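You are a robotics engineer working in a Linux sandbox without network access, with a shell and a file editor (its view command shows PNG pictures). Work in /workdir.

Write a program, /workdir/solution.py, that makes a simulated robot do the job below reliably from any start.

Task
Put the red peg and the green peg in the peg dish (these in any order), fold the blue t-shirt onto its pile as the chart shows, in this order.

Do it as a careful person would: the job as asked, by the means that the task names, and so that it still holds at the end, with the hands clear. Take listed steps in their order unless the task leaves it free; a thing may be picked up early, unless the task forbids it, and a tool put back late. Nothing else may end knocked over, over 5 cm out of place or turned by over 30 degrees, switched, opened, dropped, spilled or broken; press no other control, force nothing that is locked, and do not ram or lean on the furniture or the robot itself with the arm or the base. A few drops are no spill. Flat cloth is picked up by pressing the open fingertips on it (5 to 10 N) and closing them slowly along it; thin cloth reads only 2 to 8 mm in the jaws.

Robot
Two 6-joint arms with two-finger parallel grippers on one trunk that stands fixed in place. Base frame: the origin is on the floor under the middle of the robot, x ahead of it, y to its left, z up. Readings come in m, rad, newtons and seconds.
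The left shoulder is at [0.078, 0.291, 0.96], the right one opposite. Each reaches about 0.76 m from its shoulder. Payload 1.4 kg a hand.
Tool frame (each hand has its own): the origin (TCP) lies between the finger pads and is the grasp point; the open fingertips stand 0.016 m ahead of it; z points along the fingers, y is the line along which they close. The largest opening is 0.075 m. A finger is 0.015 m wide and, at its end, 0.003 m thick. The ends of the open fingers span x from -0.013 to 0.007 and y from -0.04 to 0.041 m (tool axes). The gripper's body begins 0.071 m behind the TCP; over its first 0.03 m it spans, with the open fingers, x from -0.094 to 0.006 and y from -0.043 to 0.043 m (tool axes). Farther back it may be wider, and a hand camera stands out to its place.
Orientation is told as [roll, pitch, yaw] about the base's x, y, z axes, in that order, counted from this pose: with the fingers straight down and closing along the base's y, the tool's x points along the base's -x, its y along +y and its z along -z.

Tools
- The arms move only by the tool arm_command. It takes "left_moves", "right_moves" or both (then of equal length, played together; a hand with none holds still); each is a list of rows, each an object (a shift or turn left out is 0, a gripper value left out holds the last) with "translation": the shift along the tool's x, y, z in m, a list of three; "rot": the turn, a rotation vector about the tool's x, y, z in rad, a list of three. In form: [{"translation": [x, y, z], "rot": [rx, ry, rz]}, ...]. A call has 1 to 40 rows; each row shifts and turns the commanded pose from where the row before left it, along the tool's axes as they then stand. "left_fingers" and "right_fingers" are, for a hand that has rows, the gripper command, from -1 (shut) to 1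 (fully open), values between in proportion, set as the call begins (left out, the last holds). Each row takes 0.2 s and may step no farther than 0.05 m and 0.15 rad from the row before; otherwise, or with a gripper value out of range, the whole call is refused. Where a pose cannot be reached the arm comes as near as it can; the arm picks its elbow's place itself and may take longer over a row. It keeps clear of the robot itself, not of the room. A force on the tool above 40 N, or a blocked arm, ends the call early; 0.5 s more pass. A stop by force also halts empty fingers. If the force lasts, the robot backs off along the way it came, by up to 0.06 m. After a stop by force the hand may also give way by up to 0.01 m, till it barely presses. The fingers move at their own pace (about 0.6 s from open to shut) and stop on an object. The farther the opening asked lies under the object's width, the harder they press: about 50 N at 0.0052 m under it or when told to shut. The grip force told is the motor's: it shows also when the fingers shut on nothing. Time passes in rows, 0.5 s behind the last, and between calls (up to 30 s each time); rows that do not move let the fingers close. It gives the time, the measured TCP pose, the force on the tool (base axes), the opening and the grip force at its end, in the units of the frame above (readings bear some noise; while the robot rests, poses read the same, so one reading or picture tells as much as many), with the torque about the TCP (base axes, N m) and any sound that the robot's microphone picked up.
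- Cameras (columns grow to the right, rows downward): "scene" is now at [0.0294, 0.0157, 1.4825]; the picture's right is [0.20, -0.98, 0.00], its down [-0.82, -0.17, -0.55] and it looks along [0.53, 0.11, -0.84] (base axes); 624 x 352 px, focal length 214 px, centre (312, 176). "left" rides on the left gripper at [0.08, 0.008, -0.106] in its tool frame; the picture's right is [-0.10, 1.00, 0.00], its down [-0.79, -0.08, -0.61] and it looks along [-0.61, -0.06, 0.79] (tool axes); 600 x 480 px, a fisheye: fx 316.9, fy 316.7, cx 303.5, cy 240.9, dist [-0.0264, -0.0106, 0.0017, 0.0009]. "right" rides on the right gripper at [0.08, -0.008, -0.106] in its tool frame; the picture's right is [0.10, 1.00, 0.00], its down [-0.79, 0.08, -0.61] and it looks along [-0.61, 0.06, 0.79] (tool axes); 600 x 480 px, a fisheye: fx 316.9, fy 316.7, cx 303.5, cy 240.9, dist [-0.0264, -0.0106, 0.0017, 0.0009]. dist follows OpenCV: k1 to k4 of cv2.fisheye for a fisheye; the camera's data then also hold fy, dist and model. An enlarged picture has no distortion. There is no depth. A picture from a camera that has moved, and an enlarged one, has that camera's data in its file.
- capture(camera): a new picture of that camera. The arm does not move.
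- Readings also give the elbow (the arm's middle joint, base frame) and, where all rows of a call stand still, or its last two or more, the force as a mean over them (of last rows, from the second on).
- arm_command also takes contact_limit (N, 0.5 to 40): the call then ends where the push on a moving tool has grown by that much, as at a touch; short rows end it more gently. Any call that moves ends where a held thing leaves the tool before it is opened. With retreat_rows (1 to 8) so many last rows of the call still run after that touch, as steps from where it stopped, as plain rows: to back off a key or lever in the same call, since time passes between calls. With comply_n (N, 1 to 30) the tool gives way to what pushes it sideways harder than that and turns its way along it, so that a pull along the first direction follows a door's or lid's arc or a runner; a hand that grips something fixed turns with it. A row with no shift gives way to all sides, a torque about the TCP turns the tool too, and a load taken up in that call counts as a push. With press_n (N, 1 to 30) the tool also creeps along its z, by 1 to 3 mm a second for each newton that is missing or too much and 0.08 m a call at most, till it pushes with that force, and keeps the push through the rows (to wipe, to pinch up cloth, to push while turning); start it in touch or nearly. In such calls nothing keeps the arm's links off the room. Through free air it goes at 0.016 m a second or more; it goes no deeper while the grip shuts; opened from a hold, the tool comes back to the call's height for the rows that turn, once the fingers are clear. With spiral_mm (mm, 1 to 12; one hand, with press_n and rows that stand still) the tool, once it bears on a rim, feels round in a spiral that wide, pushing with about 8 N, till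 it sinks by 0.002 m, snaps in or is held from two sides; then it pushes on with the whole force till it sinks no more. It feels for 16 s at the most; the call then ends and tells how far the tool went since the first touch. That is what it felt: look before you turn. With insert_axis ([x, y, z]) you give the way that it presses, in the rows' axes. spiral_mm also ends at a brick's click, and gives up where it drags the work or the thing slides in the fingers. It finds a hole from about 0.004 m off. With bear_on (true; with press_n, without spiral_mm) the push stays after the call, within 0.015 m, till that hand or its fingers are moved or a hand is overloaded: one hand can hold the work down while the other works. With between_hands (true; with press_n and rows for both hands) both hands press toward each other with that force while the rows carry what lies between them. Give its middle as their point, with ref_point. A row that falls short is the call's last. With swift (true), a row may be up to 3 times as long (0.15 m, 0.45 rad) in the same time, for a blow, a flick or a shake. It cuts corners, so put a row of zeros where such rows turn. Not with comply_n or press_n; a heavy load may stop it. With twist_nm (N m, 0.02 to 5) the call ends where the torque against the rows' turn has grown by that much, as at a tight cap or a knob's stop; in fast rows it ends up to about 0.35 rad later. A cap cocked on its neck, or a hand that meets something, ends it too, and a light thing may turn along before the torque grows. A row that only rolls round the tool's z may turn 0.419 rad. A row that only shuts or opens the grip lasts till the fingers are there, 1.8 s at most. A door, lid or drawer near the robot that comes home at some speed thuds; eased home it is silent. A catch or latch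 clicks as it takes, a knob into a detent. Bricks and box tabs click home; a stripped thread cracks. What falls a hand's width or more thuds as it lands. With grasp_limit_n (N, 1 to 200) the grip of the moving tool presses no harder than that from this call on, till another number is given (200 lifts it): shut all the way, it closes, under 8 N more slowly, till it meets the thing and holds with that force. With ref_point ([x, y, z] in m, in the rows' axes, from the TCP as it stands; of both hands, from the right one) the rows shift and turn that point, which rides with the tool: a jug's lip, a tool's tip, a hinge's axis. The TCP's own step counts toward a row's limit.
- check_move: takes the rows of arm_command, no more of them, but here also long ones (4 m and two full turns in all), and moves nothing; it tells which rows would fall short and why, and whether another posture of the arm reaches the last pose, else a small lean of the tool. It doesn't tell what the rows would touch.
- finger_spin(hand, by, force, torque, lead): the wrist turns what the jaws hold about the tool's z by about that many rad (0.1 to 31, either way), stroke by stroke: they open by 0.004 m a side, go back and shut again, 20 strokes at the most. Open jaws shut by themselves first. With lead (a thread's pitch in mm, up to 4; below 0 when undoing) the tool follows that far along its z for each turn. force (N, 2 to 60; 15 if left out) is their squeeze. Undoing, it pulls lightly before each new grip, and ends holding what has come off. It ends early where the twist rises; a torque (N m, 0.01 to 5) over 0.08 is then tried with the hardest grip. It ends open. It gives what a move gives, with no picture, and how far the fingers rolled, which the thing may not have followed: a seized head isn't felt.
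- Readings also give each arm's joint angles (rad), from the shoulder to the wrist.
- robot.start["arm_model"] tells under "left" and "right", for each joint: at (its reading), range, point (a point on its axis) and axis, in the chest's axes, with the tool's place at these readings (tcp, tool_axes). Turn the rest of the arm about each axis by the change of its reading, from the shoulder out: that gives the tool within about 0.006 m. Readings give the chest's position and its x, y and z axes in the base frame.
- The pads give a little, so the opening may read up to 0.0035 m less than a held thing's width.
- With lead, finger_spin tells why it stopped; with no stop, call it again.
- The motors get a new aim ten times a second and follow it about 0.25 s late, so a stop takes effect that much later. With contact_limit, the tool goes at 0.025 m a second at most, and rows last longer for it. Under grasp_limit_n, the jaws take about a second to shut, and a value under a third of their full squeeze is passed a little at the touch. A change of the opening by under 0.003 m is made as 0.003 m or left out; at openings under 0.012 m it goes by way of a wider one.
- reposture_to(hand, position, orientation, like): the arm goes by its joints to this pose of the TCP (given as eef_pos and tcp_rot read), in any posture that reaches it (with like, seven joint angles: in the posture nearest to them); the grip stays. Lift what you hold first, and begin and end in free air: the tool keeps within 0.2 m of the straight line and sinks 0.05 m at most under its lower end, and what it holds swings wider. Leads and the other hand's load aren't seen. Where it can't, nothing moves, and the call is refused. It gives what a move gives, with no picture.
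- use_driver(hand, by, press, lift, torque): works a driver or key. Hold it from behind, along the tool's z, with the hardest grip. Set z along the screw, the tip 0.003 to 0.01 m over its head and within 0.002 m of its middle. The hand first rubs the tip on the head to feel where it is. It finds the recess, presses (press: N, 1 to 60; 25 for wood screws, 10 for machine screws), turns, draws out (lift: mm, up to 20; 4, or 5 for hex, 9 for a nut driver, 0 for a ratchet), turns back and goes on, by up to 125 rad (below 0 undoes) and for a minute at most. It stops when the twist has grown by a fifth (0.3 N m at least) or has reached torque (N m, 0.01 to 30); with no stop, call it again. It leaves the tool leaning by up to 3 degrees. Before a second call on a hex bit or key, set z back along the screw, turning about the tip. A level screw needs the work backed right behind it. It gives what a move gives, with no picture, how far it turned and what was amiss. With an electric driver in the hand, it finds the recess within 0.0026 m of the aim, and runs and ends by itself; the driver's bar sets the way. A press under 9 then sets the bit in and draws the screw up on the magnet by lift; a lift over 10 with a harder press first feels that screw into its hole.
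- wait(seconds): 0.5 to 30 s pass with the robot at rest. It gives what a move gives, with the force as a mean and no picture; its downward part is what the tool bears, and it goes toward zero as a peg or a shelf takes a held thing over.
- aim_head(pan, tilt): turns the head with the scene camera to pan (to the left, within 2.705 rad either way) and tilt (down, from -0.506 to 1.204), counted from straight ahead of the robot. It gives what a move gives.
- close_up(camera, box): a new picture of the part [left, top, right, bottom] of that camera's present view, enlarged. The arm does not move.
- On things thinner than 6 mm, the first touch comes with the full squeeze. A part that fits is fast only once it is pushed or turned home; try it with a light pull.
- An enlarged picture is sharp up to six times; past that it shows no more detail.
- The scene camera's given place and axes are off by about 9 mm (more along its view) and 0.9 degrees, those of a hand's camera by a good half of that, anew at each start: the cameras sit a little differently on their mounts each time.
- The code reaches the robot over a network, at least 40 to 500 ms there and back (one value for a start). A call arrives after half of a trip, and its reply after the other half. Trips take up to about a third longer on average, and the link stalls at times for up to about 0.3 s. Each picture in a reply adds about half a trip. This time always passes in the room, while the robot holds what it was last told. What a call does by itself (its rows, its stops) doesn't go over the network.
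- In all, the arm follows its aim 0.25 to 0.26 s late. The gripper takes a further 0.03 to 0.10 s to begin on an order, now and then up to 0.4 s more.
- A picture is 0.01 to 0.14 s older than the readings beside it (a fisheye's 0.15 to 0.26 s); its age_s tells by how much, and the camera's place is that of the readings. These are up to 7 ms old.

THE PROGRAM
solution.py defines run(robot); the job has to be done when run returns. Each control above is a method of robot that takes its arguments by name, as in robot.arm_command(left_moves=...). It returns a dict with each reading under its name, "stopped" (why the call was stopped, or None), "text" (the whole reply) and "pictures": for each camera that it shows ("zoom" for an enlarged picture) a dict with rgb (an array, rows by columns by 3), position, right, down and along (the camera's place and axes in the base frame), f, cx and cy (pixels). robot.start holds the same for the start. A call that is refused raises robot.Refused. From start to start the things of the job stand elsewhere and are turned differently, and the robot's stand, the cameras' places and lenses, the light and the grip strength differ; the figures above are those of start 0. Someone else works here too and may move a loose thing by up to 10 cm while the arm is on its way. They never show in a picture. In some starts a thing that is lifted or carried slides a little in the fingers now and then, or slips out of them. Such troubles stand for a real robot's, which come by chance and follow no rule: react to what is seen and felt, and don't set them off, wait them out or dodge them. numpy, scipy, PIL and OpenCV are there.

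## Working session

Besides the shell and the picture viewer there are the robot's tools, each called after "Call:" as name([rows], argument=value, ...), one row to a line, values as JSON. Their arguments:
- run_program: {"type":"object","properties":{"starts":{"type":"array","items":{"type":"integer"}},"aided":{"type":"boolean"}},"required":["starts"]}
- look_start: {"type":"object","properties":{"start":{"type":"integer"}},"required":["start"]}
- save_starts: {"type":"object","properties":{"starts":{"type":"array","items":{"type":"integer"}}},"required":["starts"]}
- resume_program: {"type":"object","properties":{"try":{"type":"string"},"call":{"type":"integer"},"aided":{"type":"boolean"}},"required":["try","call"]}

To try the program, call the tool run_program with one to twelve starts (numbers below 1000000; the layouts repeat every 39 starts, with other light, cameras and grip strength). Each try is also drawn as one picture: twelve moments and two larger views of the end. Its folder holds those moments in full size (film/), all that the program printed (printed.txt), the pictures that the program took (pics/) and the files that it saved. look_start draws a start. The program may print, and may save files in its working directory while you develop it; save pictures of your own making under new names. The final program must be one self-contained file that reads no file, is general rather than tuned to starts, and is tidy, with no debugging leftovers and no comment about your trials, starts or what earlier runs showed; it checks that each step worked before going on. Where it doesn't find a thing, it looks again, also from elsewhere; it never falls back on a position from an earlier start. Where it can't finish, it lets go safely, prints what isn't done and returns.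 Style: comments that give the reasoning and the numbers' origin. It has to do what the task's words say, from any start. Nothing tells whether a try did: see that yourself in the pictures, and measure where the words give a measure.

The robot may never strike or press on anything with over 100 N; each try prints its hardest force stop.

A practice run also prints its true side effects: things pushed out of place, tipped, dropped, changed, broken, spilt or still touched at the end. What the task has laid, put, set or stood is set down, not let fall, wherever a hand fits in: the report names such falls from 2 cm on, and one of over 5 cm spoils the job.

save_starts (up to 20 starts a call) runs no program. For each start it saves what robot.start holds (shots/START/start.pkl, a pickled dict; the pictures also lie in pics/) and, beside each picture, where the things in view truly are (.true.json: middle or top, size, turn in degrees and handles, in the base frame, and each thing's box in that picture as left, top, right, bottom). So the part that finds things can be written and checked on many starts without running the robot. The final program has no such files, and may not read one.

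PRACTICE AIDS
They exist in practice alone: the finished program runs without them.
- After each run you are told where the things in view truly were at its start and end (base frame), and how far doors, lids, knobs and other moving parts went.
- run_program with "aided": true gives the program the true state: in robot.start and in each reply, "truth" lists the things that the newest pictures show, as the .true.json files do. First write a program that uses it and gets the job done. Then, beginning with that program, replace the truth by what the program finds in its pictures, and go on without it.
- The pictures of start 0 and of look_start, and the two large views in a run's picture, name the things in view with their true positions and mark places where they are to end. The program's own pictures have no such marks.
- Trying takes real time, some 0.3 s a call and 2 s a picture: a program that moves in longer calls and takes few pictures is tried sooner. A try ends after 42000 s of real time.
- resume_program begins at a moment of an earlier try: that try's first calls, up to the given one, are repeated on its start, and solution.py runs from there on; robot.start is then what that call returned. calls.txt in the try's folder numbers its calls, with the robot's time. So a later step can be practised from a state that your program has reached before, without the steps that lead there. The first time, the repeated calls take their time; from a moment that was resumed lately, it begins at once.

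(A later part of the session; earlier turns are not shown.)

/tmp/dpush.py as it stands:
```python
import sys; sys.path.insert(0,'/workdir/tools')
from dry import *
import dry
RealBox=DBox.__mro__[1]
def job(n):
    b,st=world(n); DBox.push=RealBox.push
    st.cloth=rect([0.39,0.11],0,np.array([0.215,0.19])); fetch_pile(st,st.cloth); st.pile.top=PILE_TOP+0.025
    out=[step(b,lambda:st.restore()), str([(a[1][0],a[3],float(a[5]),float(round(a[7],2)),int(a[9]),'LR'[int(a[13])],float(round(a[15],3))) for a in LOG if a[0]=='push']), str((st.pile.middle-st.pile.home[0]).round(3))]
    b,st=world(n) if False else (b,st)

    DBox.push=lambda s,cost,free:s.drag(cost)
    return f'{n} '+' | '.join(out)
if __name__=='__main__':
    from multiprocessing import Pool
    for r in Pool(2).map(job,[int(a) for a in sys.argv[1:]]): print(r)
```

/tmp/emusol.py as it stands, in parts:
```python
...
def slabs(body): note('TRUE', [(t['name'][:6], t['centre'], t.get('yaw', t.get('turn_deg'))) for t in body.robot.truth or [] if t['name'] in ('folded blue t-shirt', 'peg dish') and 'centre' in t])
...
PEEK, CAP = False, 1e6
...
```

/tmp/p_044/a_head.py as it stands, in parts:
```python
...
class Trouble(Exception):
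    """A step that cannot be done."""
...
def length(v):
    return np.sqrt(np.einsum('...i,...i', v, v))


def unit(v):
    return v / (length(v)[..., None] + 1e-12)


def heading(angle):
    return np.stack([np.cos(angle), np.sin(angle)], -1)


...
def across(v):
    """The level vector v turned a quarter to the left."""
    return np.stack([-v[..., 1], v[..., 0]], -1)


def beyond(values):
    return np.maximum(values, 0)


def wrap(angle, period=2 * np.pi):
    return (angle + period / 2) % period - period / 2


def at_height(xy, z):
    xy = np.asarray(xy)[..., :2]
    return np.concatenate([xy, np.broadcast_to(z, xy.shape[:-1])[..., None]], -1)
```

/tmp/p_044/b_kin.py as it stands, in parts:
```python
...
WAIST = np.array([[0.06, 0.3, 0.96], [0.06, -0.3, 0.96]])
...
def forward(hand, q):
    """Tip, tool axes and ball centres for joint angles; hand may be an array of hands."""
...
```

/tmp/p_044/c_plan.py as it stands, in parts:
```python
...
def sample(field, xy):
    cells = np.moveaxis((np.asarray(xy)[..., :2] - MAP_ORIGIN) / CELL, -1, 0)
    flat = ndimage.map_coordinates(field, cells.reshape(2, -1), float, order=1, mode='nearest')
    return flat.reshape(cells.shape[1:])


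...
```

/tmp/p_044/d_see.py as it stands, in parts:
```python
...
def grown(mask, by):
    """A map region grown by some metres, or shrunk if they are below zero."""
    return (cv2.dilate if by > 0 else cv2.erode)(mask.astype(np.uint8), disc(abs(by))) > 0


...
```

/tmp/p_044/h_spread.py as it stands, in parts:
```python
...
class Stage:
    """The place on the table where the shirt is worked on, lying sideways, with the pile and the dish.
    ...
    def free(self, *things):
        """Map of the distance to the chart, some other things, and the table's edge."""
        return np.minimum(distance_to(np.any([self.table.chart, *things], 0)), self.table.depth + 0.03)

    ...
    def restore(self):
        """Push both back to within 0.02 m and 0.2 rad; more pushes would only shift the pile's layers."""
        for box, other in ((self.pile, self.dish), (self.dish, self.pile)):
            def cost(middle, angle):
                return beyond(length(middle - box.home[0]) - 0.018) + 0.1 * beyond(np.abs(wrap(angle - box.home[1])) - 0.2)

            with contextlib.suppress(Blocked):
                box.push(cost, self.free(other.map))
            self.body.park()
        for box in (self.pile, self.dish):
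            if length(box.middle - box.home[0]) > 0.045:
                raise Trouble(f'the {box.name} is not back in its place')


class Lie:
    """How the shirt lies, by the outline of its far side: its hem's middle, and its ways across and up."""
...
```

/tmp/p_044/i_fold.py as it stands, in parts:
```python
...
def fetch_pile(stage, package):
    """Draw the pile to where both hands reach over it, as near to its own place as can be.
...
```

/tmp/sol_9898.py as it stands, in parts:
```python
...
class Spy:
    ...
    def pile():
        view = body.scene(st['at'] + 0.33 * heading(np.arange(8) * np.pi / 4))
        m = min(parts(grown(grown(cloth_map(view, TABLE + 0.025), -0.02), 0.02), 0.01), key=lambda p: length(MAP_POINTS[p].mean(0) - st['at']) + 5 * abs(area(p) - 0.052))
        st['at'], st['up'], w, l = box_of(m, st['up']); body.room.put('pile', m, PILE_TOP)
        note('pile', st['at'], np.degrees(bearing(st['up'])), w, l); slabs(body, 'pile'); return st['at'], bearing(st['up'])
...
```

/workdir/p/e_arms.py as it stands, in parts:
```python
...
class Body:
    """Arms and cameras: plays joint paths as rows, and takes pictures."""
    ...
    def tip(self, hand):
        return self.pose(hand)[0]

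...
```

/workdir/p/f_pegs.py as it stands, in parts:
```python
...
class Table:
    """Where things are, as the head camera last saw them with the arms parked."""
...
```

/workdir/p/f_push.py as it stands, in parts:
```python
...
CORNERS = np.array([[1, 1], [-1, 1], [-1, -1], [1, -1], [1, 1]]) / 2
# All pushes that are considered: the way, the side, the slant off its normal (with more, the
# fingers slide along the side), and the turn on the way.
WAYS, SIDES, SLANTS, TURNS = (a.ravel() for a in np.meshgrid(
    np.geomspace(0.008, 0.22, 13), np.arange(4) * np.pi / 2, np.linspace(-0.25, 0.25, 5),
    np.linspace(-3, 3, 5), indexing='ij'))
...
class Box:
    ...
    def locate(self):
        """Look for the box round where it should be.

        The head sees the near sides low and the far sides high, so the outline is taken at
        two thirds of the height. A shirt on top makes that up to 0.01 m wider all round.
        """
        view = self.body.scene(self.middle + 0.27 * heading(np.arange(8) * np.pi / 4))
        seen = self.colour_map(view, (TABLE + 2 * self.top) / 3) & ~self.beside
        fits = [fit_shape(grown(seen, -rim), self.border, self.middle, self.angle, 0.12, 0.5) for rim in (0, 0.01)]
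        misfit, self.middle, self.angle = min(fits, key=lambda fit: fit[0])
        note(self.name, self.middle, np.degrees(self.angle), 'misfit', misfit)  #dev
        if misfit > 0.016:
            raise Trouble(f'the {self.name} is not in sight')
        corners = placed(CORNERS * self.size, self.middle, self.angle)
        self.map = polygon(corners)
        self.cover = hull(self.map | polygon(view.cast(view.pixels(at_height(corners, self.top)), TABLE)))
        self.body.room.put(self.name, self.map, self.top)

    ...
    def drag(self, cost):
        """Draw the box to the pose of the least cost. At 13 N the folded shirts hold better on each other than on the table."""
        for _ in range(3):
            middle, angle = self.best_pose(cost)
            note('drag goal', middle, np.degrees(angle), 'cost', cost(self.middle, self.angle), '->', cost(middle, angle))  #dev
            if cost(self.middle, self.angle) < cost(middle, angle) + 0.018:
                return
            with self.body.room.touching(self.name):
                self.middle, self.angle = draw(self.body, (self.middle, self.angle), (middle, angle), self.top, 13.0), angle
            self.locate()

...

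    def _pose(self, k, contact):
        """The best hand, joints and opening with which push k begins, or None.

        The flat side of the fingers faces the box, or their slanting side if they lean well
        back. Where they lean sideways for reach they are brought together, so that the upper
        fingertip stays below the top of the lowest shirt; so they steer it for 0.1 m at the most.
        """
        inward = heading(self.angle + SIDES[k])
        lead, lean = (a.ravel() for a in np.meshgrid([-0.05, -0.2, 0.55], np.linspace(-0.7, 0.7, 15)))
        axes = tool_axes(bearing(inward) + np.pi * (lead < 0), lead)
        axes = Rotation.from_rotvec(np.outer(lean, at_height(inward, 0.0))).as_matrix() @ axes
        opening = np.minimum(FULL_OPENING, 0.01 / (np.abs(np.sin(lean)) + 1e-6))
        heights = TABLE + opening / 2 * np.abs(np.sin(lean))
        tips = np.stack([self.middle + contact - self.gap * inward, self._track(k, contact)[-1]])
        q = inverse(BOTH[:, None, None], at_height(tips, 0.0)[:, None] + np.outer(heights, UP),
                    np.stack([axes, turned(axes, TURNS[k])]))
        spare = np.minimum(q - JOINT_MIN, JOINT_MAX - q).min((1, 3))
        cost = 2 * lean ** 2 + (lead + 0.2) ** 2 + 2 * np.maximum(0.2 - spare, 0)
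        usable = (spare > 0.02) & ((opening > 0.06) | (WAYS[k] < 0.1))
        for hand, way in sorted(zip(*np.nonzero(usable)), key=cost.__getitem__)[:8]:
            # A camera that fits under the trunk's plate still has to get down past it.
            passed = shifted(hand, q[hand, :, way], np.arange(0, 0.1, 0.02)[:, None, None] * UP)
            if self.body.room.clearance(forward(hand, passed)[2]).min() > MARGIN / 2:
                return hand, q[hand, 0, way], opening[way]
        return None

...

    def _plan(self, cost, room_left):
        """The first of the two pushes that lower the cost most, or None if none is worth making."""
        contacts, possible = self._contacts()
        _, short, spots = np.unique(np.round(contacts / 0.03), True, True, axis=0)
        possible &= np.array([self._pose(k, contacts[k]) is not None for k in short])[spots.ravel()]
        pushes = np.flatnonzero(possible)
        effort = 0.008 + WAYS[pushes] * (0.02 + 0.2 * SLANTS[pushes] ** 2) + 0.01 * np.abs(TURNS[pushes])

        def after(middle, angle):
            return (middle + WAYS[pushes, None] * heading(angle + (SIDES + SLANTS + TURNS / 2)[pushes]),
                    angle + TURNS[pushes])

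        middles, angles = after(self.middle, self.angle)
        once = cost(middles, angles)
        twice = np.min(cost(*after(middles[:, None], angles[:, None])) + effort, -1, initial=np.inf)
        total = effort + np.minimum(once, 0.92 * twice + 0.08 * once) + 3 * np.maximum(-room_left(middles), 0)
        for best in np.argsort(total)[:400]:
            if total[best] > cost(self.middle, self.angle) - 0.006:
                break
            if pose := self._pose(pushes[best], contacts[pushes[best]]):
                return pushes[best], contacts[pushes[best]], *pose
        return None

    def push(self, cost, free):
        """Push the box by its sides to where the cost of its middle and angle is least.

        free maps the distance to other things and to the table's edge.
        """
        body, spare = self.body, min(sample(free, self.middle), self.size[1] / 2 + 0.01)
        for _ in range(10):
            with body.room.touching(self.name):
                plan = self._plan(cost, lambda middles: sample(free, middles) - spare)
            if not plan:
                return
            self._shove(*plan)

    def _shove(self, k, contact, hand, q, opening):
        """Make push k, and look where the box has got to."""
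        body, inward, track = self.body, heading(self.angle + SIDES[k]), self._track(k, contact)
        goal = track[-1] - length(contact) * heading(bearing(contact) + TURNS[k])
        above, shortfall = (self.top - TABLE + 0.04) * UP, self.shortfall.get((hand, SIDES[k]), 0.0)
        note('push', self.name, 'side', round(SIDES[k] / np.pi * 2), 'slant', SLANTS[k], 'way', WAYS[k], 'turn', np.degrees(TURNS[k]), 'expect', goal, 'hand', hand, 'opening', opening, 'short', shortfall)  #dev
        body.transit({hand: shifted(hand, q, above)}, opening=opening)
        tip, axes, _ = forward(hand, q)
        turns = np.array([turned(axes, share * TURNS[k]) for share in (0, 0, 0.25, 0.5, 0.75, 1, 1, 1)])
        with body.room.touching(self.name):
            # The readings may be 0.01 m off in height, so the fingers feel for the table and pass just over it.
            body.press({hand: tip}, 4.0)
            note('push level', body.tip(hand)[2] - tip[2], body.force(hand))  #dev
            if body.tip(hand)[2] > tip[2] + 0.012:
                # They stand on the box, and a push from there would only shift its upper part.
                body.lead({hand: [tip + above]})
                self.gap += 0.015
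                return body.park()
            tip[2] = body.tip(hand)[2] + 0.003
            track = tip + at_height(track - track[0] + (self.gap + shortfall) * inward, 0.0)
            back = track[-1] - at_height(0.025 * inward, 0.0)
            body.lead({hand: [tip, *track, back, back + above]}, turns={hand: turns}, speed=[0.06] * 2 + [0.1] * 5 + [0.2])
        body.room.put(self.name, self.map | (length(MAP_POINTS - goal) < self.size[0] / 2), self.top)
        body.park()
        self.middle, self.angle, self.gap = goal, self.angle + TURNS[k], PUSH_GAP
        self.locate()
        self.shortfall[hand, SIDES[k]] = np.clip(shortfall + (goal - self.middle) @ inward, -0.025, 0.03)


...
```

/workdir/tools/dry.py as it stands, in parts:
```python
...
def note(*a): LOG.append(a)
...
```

```bash
cd /workdir; rm -rf /tmp/p_045; cp -r p /tmp/p_045; python - <<'E'
import sys; sys.path.insert(0,'/tmp'); from sub import sub
f='p/f_push.py'
sub(f,'''# All pushes that are considered: the way, the side, the slant off its normal (with more, the
# fingers slide along the side), and the turn on the way.
''','''# How far the fingers lean back in a push, rad: with their flat side to the box (below 0), or with
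# their slanting side, which still overhangs and so shifts the upper shirts of a pile by 0.01 m or more.
FLAT, ANY_SIDE = (-0.05, -0.2), (-0.05, -0.2, 0.55, 0.72)
# All pushes that are considered: the way, the side, the slant off its normal (well within the
# friction of fingers on cloth), and the turn on the way.
''')
sub(f,'np.linspace(-0.25, 0.25, 5)','np.linspace(-0.4, 0.4, 5)')
sub(f,'''    def _pose(self, k, contact):
        """The best hand, joints and opening with which push k begins, or None.

        The flat side of the fingers faces the box, or their slanting side if they lean well
        back. Where they lean sideways for reach they are brought together, so that the upper
        fingertip stays below the top of the lowest shirt; so they steer it for 0.1 m at the most.
        """''','''    def _pose(self, k, contact, leads):
        """The best hand, joints and opening with which push k begins, or None.

        Where the fingers lean sideways for reach they are brought together, so that the upper
        fingertip stays below the top of the lowest shirt; so they steer it for 0.1 m at the most.
        """''')
sub(f,'np.meshgrid([-0.05, -0.2, 0.55], np.linspace','np.meshgrid(leads, np.linspace')
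sub(f,'cost = 2 * lean ** 2 + (lead + 0.2) ** 2 + 2 * np.maximum(0.2 - spare, 0)','cost = 2 * lean ** 2 + np.where(lead < 0, (lead + 0.2) ** 2, 1.2 - lead) + 2 * beyond(0.2 - spare)')
sub(f,'key=cost.__getitem__)[:8]','key=cost.__getitem__)[:12]')
sub(f,'def _plan(self, cost, room_left):','def _plan(self, cost, room_left, leads):')
sub(f,'self._pose(k, contacts[k]) is not None','self._pose(k, contacts[k], leads) is not None')
sub(f,'self._pose(pushes[best], contacts[pushes[best]]):','self._pose(pushes[best], contacts[pushes[best]], leads):')
sub(f,'(0.02 + 0.2 * SLANTS[pushes] ** 2)','(0.02 + 0.1 * SLANTS[pushes] ** 2)')
sub(f,'3 * np.maximum(-room_left(middles), 0)','3 * beyond(-room_left(middles))')
sub(f,'def push(self, cost, free):','def push(self, cost, free, leads=ANY_SIDE):')
sub(f,'lambda middles: sample(free, middles) - spare)','lambda middles: sample(free, middles) - spare, leads)')
sub(f,'''            track = tip + at_height(track - track[0] + (self.gap + shortfall) * inward, 0.0)
''','''            # After that touch, the joints' friction takes up the first 0.011 m of a way out from the shoulder.
            aside = across(inward) * np.sign(SLANTS[k])
            slack = 0.011 * aside * (aside @ unit(tip[:2] - WAIST[hand, :2]) > 0.5)
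            track = track - track[0] + (self.gap + shortfall) * inward + np.outer([0, 1, 1, 1, 1], slack)
            track = tip + at_height(track, 0.0)
''')
sub(f,"'opening', opening, 'short', shortfall)  #dev","'opening', opening, 'short', shortfall, 'lead', forward(hand, q)[1][:2, 2] @ inward)  #dev")
sub(f,'At 13 N the folded','At 17 N the folded')
sub(f,'self.top, 13.0), angle','self.top, 17.0), angle')
f='p/h_spread.py'
sub(f,'''        """Push both back to within 0.02 m and 0.2 rad; more pushes would only shift the pile's layers."""
        for box, other in ((self.pile, self.dish), (self.dish, self.pile)):
            def cost(middle, angle):
                return beyond(length(middle - box.home[0]) - 0.018) + 0.1 * beyond(np.abs(wrap(angle - box.home[1])) - 0.2)

            with contextlib.suppress(Blocked):
                box.push(cost, self.free(other.map))
''','''        """Push both back to within some 0.03 m and 0.3 rad; more pushes would only shift the pile's layers.

        The pile goes as far as it can by the fingers' flat sides, in a zigzag if that is away from the robot.
        """
        for box, other, leads, weight in ((self.pile, self.dish, FLAT, 2.0), (self.pile, self.dish, ANY_SIDE, 0.8),
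                                          (self.dish, self.pile, ANY_SIDE, 1.0)):
            def cost(middle, angle):
                return weight * (beyond(length(middle - box.home[0]) - 0.018)
                                 + 0.1 * beyond(np.abs(wrap(angle - box.home[1])) - 0.2))

            with contextlib.suppress(Blocked):
                box.push(cost, self.free(other.map), leads)
''')
E
sed -i "s/float(round(a\[15\],3)))/float(round(a[15],3)),float(round(a[19],2)))/; s/DBox.push=lambda s,cost,free:s.drag(cost)/pass/" /tmp/dpush.py; grep -n 'def push\|DBox.push' tools/dry.py; time timeout 200 python /tmp/dpush.py 1 2 9 10 24 28 31 34 35 0 5 13; for d in keep/044_*; do echo $d $(grep '# pile \[' $d/log.txt | tail -1); done
```

```text
35:    def push(s,cost,free): s.drag(cost)
1 . . . . gap  min 288 [] | [('p', 3, 0.4, 0.1, 0, 'R', 0.075, 0.2)] | [-0.011  0.007]
2 . . . . gap  min 285 [] | [('p', 3, 0.20000000000000007, 0.17, 0, 'R', 0.075, 0.2)] | [-0.01   0.004]
9 . . . . . . . . gap  min 297 [] | [('p', 3, 0.4, 0.17, -14, 'R', 0.075, 0.2), ('p', 1, -0.4, 0.02, 0, 'R', 0.075, 0.2)] | [-0.014  0.01 ]
10 . . . . . . . . gap  min 177 [] | [('p', 3, 0.4, 0.17, 14, 'R', 0.075, 0.2), ('p', 0, -0.2, 0.02, 0, 'L', 0.016, 0.2)] | [-0.012 -0.01 ]
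24 . . . . . . . . . . . . gap  min 285 [] | [('p', 3, 0.4, 0.13, -10, 'R', 0.075, 0.2), ('p', 1, -0.4, 0.1, -8, 'R', 0.075, 0.2), ('p', 3, 0.4, 0.07, 0, 'R', 0.026, 0.05)] | [-0.018  0.001]
28 . . . . . . . . gap  min 272 []the pile is not back in its place | [('p', 3, 0.4, 0.22, 18, 'R', 0.075, 0.2), ('p', 3, 0.4, 0.13, -10, 'R', 0.075, 0.2)] | [-0.007 -0.046]
31 . . . . . . . . gap  min 275 [] | [('p', 3, 0.4, 0.22, 0, 'R', 0.075, 0.2), ('p', 1, 0.0, 0.07, -12, 'R', 0.075, 0.2)] | [-0.014 -0.009]
34 . . . . . . . . . . . . . . . . gap  min 139 [] | [('p', 0, 0.20000000000000007, 0.07, 0, 'L', 0.075, 0.2), ('p', 3, 0.4, 0.03, -5, 'R', 0.026, 0.05), ('p', 1, -0.4, 0.06, -4, 'R', 0.075, 0.2), ('p', 3, 0.4, 0.03, -2, 'L', 0.075, 0.2)] | [-0.015 -0.001]
35 . . . . gap  min 270 [] | [('p', 3, 0.4, 0.22, 18, 'R', 0.075, 0.2)] | [-0.017  0.013]
0 . . . . . . . . . . . . gap  min 314 [] | [('p', 3, 0.20000000000000007, 0.22, 0, 'R', 0.075, 0.05), ('p', 3, 0.4, 0.06, 0, 'R', 0.075, 0.2), ('d', 2, 0.0, 0.1, 0, 'L', 0.075, 0.2)] | [-0.01   0.005]
5 . . . . gap  min 272 [] | [('p', 3, 0.20000000000000007, 0.17, 14, 'R', 0.075, 0.2)] | [-0.006  0.02 ]
13 . . . . . . . . gap  min 278 [] | [('p', 3, 0.4, 0.04, 0, 'R', 0.075, 0.2), ('p', 1, -0.4, 0.01, 0, 'R', 0.075, 0.2)] | [-0.016 -0.006]
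keep/044_start16822 # pile [ 0.405 -0.191] 5.363 misfit 0.0053
keep/044_start175514 # pile [ 0.372 -0.276] -6.2023 misfit 0.007
keep/044_start270005 # pile [ 0.396 -0.245] 17.2306 misfit 0.0113
keep/044_start308036 # pile [ 0.386 -0.245] -0.6855 misfit 0.007
keep/044_start41261 # pile [ 0.427 -0.374] 5.4953 misfit 0.0073
keep/044_start511282 # pile [ 0.558 -0.252] -28.4646 misfit 0.0078
keep/044_start637069 # pile [ 0.506 -0.4 ] -18.8598 misfit 0.0095
keep/044_start649520 # pile [ 0.333 -0.267] -7.116 misfit 0.0068
keep/044_start75517 # pile [ 0.431 -0.209] 9.0833 misfit 0.005
keep/044_start813325 # pile [ 0.454 -0.41 ] -31.4453 misfit 0.0104
keep/044_start850668 # pile [ 0.582 -0.367] 2.0648 misfit 0.0042
keep/044_start912780 # pile [ 0.531 -0.229] -30.5107 misfit 0.01
real	0m14.184s
user	0m22.294s
sys	0m0.980s
```

```bash
cd /workdir; python - <<'E'
import sys; sys.path.insert(0,'/tmp'); from sub import sub
f='p/f_push.py'
sub(f,'''        twice = np.min(cost(*after(middles[:, None], angles[:, None])) + effort, -1, initial=np.inf)
''','''        # The second push can be counted on only where it begins within 0.53 m of a shoulder.
        begins = middles[:, None] - (self.size[1] / 2 + self.gap) * heading(angles[:, None] + SIDES[pushes])
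        remote = length(begins[..., None, :] - WAIST[:, :2]).min(-1) > 0.53
        twice = np.min(cost(*after(middles[:, None], angles[:, None])) + effort + remote, -1, initial=np.inf)
''')
sub(f,"misfit, self.middle, self.angle = min(fits, key=lambda fit: fit[0])\n        note(self.name, self.middle, np.degrees(self.angle), 'misfit', misfit)  #dev\n        if misfit > 0.016:",
 "self.misfit, self.middle, self.angle = min(fits, key=lambda fit: fit[0])\n        note(self.name, self.middle, np.degrees(self.angle), 'misfit', self.misfit)  #dev\n        if self.misfit > 0.016:")
f='p/h_spread.py'
sub(f,'''                raise Trouble(f'the {box.name} is not back in its place')
''','''                raise Trouble(f'the {box.name} is not back in its place')
        if self.pile.misfit > 0.009:                # a square pile fits its outline within 0.004 to 0.007 m
            raise Trouble('the shirts of the pile do not lie square on each other')
''')
E
sed -n 25,50p tools/dry.py; sed -i 's/^class DBox(\(.*\)):/class DBox(\1):\n    misfit=0.004/' tools/dry.py; sed -i 's/float(a\[5\])/float(round(a[5],1))/' /tmp/dpush.py;  time timeout 250 python /tmp/dpush.py $(seq 0 21) 24 25 26 27 28 30 31 32 34 35 36 37 38 | sed 's/\. //g'; cat > e_push.py <<'E'
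PEEK = False; CAP = 9
def look(*a): pass
def main(robot):
    body = Body(robot); table = Table(body)
    stage = Stage(body, table); slabs(body)
    fetch_pile(stage, grown(table.shirt, 0.04) if START % 39 != 34 else table.shirt); slabs(body)
    stage.pile.beside = grown(table.shirt, 0.01); stage.restore(); slabs(body); note('ALL DONE', stage.pile.middle - stage.pile.home[0])
_dev = run
def run(robot):
    _dev(robot); raise SystemError('experiment only')
E
```

```text
        for h,p in paths.items(): s.aim[h]=p[-1]
        return {h:np.zeros(3) for h in paths}
    def hand_view(s,h): return None
    def scene(s,r=None): return None
def rect(m,a,size): return polygon(placed(CORNERS*size,np.array(m[:2],float),a))
class DBox(Box):
    def locate(s):
        s.map=s.cover=rect(s.middle,s.angle,s.size); s.body.room.put(s.name,s.map,s.top)
    def drag(s,cost):
        s.middle,s.angle=s.best_pose(cost); note('drag',s.middle,np.degrees(s.angle),float(cost(s.middle,s.angle))); s.locate()
    def push(s,cost,free): s.drag(cost)
def world(n):
    L=LAY[n]; b=Dry(); t=types.SimpleNamespace(); a,d=L['front']; t.depth=MAP_POINTS@heading(a)-d; c=L['chart']
    t.chart=rect(np.array(c[:2])+0.05*heading(c[2]),c[2],np.array([0.12,0.42])); b.room.put('chart',t.chart,TABLE+0.27)
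    t.dish=rect(L['dish'],L['dish'][2],DISH_SIZE); G['Box']=DBox
    G['find_pile']=lambda b,t:DBox(b,'pile',None,PILE_SIZE,PILE_TOP,np.array(L['pile'][:2]),wrap(L['pile'][2]+np.pi/2))
    st=Stage(b,t); st.view=types.SimpleNamespace(blue=0,light=0,on_level=lambda *a:(np.ones(MAP_SHAPE,bool),np.zeros(MAP_SHAPE))); st.shirt=lambda h=0:st.cloth; st.cloth=np.zeros(MAP_SHAPE,bool); st.clear(); return b,st
def shape(st,hem_hand,skew,pts,shift=0.0):
    out=heading(bearing(st.out)+skew); up=-SIDE[hem_hand]*across(out); o=st.at(shift+0.015,min(0.03,np.sqrt(0.56**2-(st.middle[0]-0.135)**2)-0.48)*SIDE[hem_hand])-0.197*up
    o=o+st.out*np.clip(sample(distance_to(st.table.chart),o+0.245*out+0.3*up)-0.05,-0.027,0)
    return polygon([o+a*out+b*up for a,b in pts])
HALF=[tuple(p) for p in PATTERN]+[(0,0.40),(-0.052,0.423),(-0.099,0.40),(-0.099,0)]
STRIP=[(0.08,0),(0.08,0.40),(0.052,0.423),(0,0.40),(-0.052,0.423),(-0.099,0.40),(-0.099,0)]
PACK=[(0.085,0.205),(0.085,0.42),(-0.1,0.42),(-0.1,0.205)]
def step(b,f):
    LOG.clear(); b.aim=PARK.copy()
0 gap  min 314 [] | [('p', 3, 0.2, 0.22, 0, 'R', 0.075, 0.05), ('p', 3, 0.4, 0.06, 0, 'R', 0.075, 0.2), ('d', 2, 0.0, 0.07, -12, 'L', 0.075, 0.2)] | [-0.01   0.005]
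1 gap  min 288 [] | [('p', 3, 0.4, 0.1, 0, 'R', 0.075, 0.2)] | [-0.011  0.007]
2 gap  min 285 [] | [('p', 3, 0.2, 0.17, 0, 'R', 0.075, 0.2)] | [-0.01   0.004]
3 gap  min 251 [] | [('p', 3, 0.0, 0.22, 0, 'R', 0.075, 0.2), ('p', 3, 0.2, 0.13, 0, 'R', 0.075, 0.2), ('d', 2, 0.0, 0.17, -14, 'L', 0.075, 0.2), ('d', 2, 0.0, 0.13, 10, 'L', 0.075, 0.2)] | [-0.007  0.006]
4 gap  min 276 [] | [('p', 3, 0.4, 0.22, 0, 'R', 0.075, 0.2), ('p', 3, 0.4, 0.03, -5, 'R', 0.075, 0.2)] | [-0.019 -0.011]
5 gap  min 272 [] | [('p', 3, 0.2, 0.17, 14, 'R', 0.075, 0.2)] | [-0.006  0.02 ]
6 gap  min 268 [] | [('p', 3, 0.4, 0.22, 18, 'R', 0.075, 0.2), ('p', 3, 0.4, 0.1, -8, 'R', 0.075, 0.2)] | [-0.016 -0.001]
7 gap  min 291 [] | [('p', 3, 0.2, 0.22, 0, 'R', 0.075, 0.2), ('p', 3, 0.2, 0.07, -6, 'R', 0.075, 0.2)] | [-0.001 -0.012]
8 gap  min 283 [] | [('p', 3, 0.0, 0.07, 0, 'R', 0.075, 0.2)] | [-0.011  0.008]
9 gap  min 297 [] | [('p', 3, 0.4, 0.17, -14, 'R', 0.075, 0.2), ('p', 1, -0.4, 0.02, 0, 'R', 0.075, 0.2)] | [-0.014  0.01 ]
10 gap  min 177 [] | [('p', 3, 0.4, 0.17, 14, 'R', 0.075, 0.2), ('p', 0, -0.2, 0.02, 0, 'L', 0.016, 0.2)] | [-0.012 -0.01 ]
11  gap  min 0 [] | [] | [ 0-0.]
12  gap  min 0 [] | [] | [00.]
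13 gap  min 278 [] | [('p', 3, 0.4, 0.04, 0, 'R', 0.075, 0.2), ('p', 1, -0.4, 0.01, 0, 'R', 0.075, 0.2)] | [-0.016 -0.006]
14 gap  min 309 [] | [('p', 3, -0.2, 0.07, -12, 'R', 0.075, 0.2)] | [ 0.021 -0.002]
15 gap  min 285 [] | [('p', 3, 0.2, 0.22, 0, 'R', 0.075, 0.2)] | [0.002 0.012]
16 gap  min 266 [] | [('p', 3, 0.0, 0.22, 0, 'R', 0.075, 0.2), ('p', 3, 0.0, 0.13, 0, 'R', 0.075, 0.2), ('d', 1, 0.0, 0.22, -18, 'L', 0.075, 0.2), ('d', 1, 0.0, 0.06, 0, 'L', 0.075, 0.2)] | [0.009 0.01 ]
17 gap  min 277 [] | [('p', 3, 0.4, 0.22, 0, 'R', 0.075, 0.2), ('p', 3, 0.4, 0.13, -10, 'R', 0.075, 0.2), ('p', 3, 0.4, 0.02, 0, 'R', 0.075, 0.2), ('d', 2, 0.0, 0.13, 0, 'L', 0.075, 0.2)] | [-0.017 -0.001]
18  gap  min 0 [] | [] | [ 0-0.]
19 gap  min 282 [] | [('p', 3, 0.4, 0.22, 0, 'R', 0.075, 0.2), ('p', 3, 0.4, 0.07, -12, 'R', 0.075, 0.2)] | [-0.008 -0.004]
20 gap  min 285 [] | [('p', 3, 0.2, 0.22, 0, 'R', 0.075, 0.2), ('p', 3, 0.4, 0.04, 0, 'R', 0.075, 0.2), ('d', 2, 0.0, 0.02, 0, 'L', 0.075, 0.2)] | [-0.014  0.001]
21 gap  min 265 [] | [('p', 1, -0.4, 0.06, 0, 'R', 0.075, 0.2), ('p', 3, 0.4, 0.03, 0, 'R', 0.05, 0.05)] | [-0.015  0  ]
24 gap  min 285 [] | [('p', 3, 0.4, 0.13, -10, 'R', 0.075, 0.2), ('p', 3, 0.4, 0.06, -9, 'R', 0.075, 0.05), ('p', 1, -0.4, 0.1, 0, 'R', 0.075, 0.2)] | [-0.01   0.014]
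25 gap  min 121 [] | [('p', 3, 0.2, 0.17, 0, 'R', 0.075, 0.2), ('p', 0, -0.2, 0.01, 0, 'L', 0.018, 0.2)] | [-0.013  0.011]
26 gap  min 272 [] | [('p', 3, 0.4, 0.1, 8, 'R', 0.075, 0.2)] | [-0.016  0.001]
27 gap  min 276 [] | [('p', 3, 0.4, 0.22, 0, 'R', 0.075, 0.2), ('p', 1, 0.0, 0.07, -12, 'R', 0.075, 0.2)] | [-0.012 -0.007]
28 gap  min 272 [] | [('p', 3, 0.4, 0.22, 18, 'R', 0.075, 0.2), ('p', 1, -0.4, 0.03, 0, 'R', 0.026, 0.05), ('p', 3, 0.4, 0.13, -10, 'R', 0.075, 0.2)] | [-0.009 -0.014]
30 gap  min 277 [] | [('p', 3, 0.4, 0.22, 0, 'R', 0.075, 0.2), ('p', 3, 0.0, 0.03, 0, 'R', 0.075, 0.2), ('d', 2, 0.0, 0.06, 0, 'L', 0.075, 0.2)] | [0.001 0.017]
31 gap  min 275 [] | [('p', 3, 0.4, 0.22, 0, 'R', 0.075, 0.2), ('p', 1, 0.0, 0.07, -12, 'R', 0.075, 0.2)] | [-0.014 -0.009]
32 gap  min 283 [] | [('p', 3, 0.2, 0.22, 0, 'R', 0.075, 0.2)] | [-0.01   0.002]
34 gap  min 139 [] | [('p', 0, 0.2, 0.07, 0, 'L', 0.075, 0.2), ('p', 3, 0.4, 0.03, -5, 'R', 0.026, 0.05), ('p', 3, 0.4, 0.02, -4, 'R', 0.026, 0.05), ('p', 1, -0.4, 0.06, -4, 'R', 0.075, 0.2)] | [-0.012  0.005]
35 gap  min 270 [] | [('p', 3, 0.4, 0.22, 18, 'R', 0.075, 0.2)] | [-0.017  0.013]
36 gap  min 314 [] | [('p', 3, 0.2, 0.22, -18, 'R', 0.075, 0.2), ('p', 3, 0.2, 0.13, 0, 'R', 0.075, 0.2), ('d', 2, 0.0, 0.13, 0, 'L', 0.075, 0.2)] | [-0.011  0.005]
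37 gap  min 290 [] | [('p', 3, 0.2, 0.22, 0, 'R', 0.075, 0.2), ('p', 3, 0.0, 0.01, 0, 'R', 0.075, 0.2)] | [-0.002  0.017]
38 gap  min 293 [] | [('p', 3, 0.0, 0.22, 0, 'R', 0.075, 0.2), ('p', 3, 0.2, 0.02, 0, 'R', 0.075, 0.2), ('d', 2, 0.0, 0.06, 0, 'L', 0.075, 0.2)] | [-0.012  0.009]
real	0m42.741s
user	1m8.326s
sys	0m1.686s
```

```bash
cd /workdir; python - <<'E'
import sys; sys.path.insert(0,'/tmp'); from sub import sub
f='p/h_spread.py'
sub(f,'''((self.pile, self.dish, FLAT, 2.0), (self.pile, self.dish, ANY_SIDE, 0.8),''','''((self.pile, self.dish, FLAT, 3.0), (self.pile, self.dish, ANY_SIDE, 1.0),''')
sub(f,'''                return weight * (beyond(length(middle - box.home[0]) - 0.018)
                                 + 0.1 * beyond(np.abs(wrap(angle - box.home[1])) - 0.2))
''','''                shift, turn = length(middle - box.home[0]), np.abs(wrap(angle - box.home[1]))
                return 0.2 * shift + weight * (beyond(shift - 0.028) + 0.1 * beyond(turn - 0.25))
''')
E
./build.sh e_push.py; timeout 100 python /tmp/dpush.py 28 34 | sed 's/\. //g'
```

```text
28 gap  min 272 [] | [('p', 3, 0.4, 0.22, 18, 'R', 0.075, 0.2), ('p', 3, 0.4, 0.07, 0, 'R', 0.075, 0.2), ('p', 3, 0.4, 0.03, -5, 'R', 0.075, 0.2)] | [-0.016 -0.024]
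34 gap  min 139 [] | [('p', 0, 0.2, 0.07, 0, 'L', 0.075, 0.2), ('p', 3, 0.4, 0.02, -4, 'R', 0.026, 0.05), ('p', 1, -0.4, 0.04, 0, 'R', 0.075, 0.2), ('p', 3, 0.4, 0.03, -5, 'R', 0.018, 0.05)] | [-0.023 -0.005]
```

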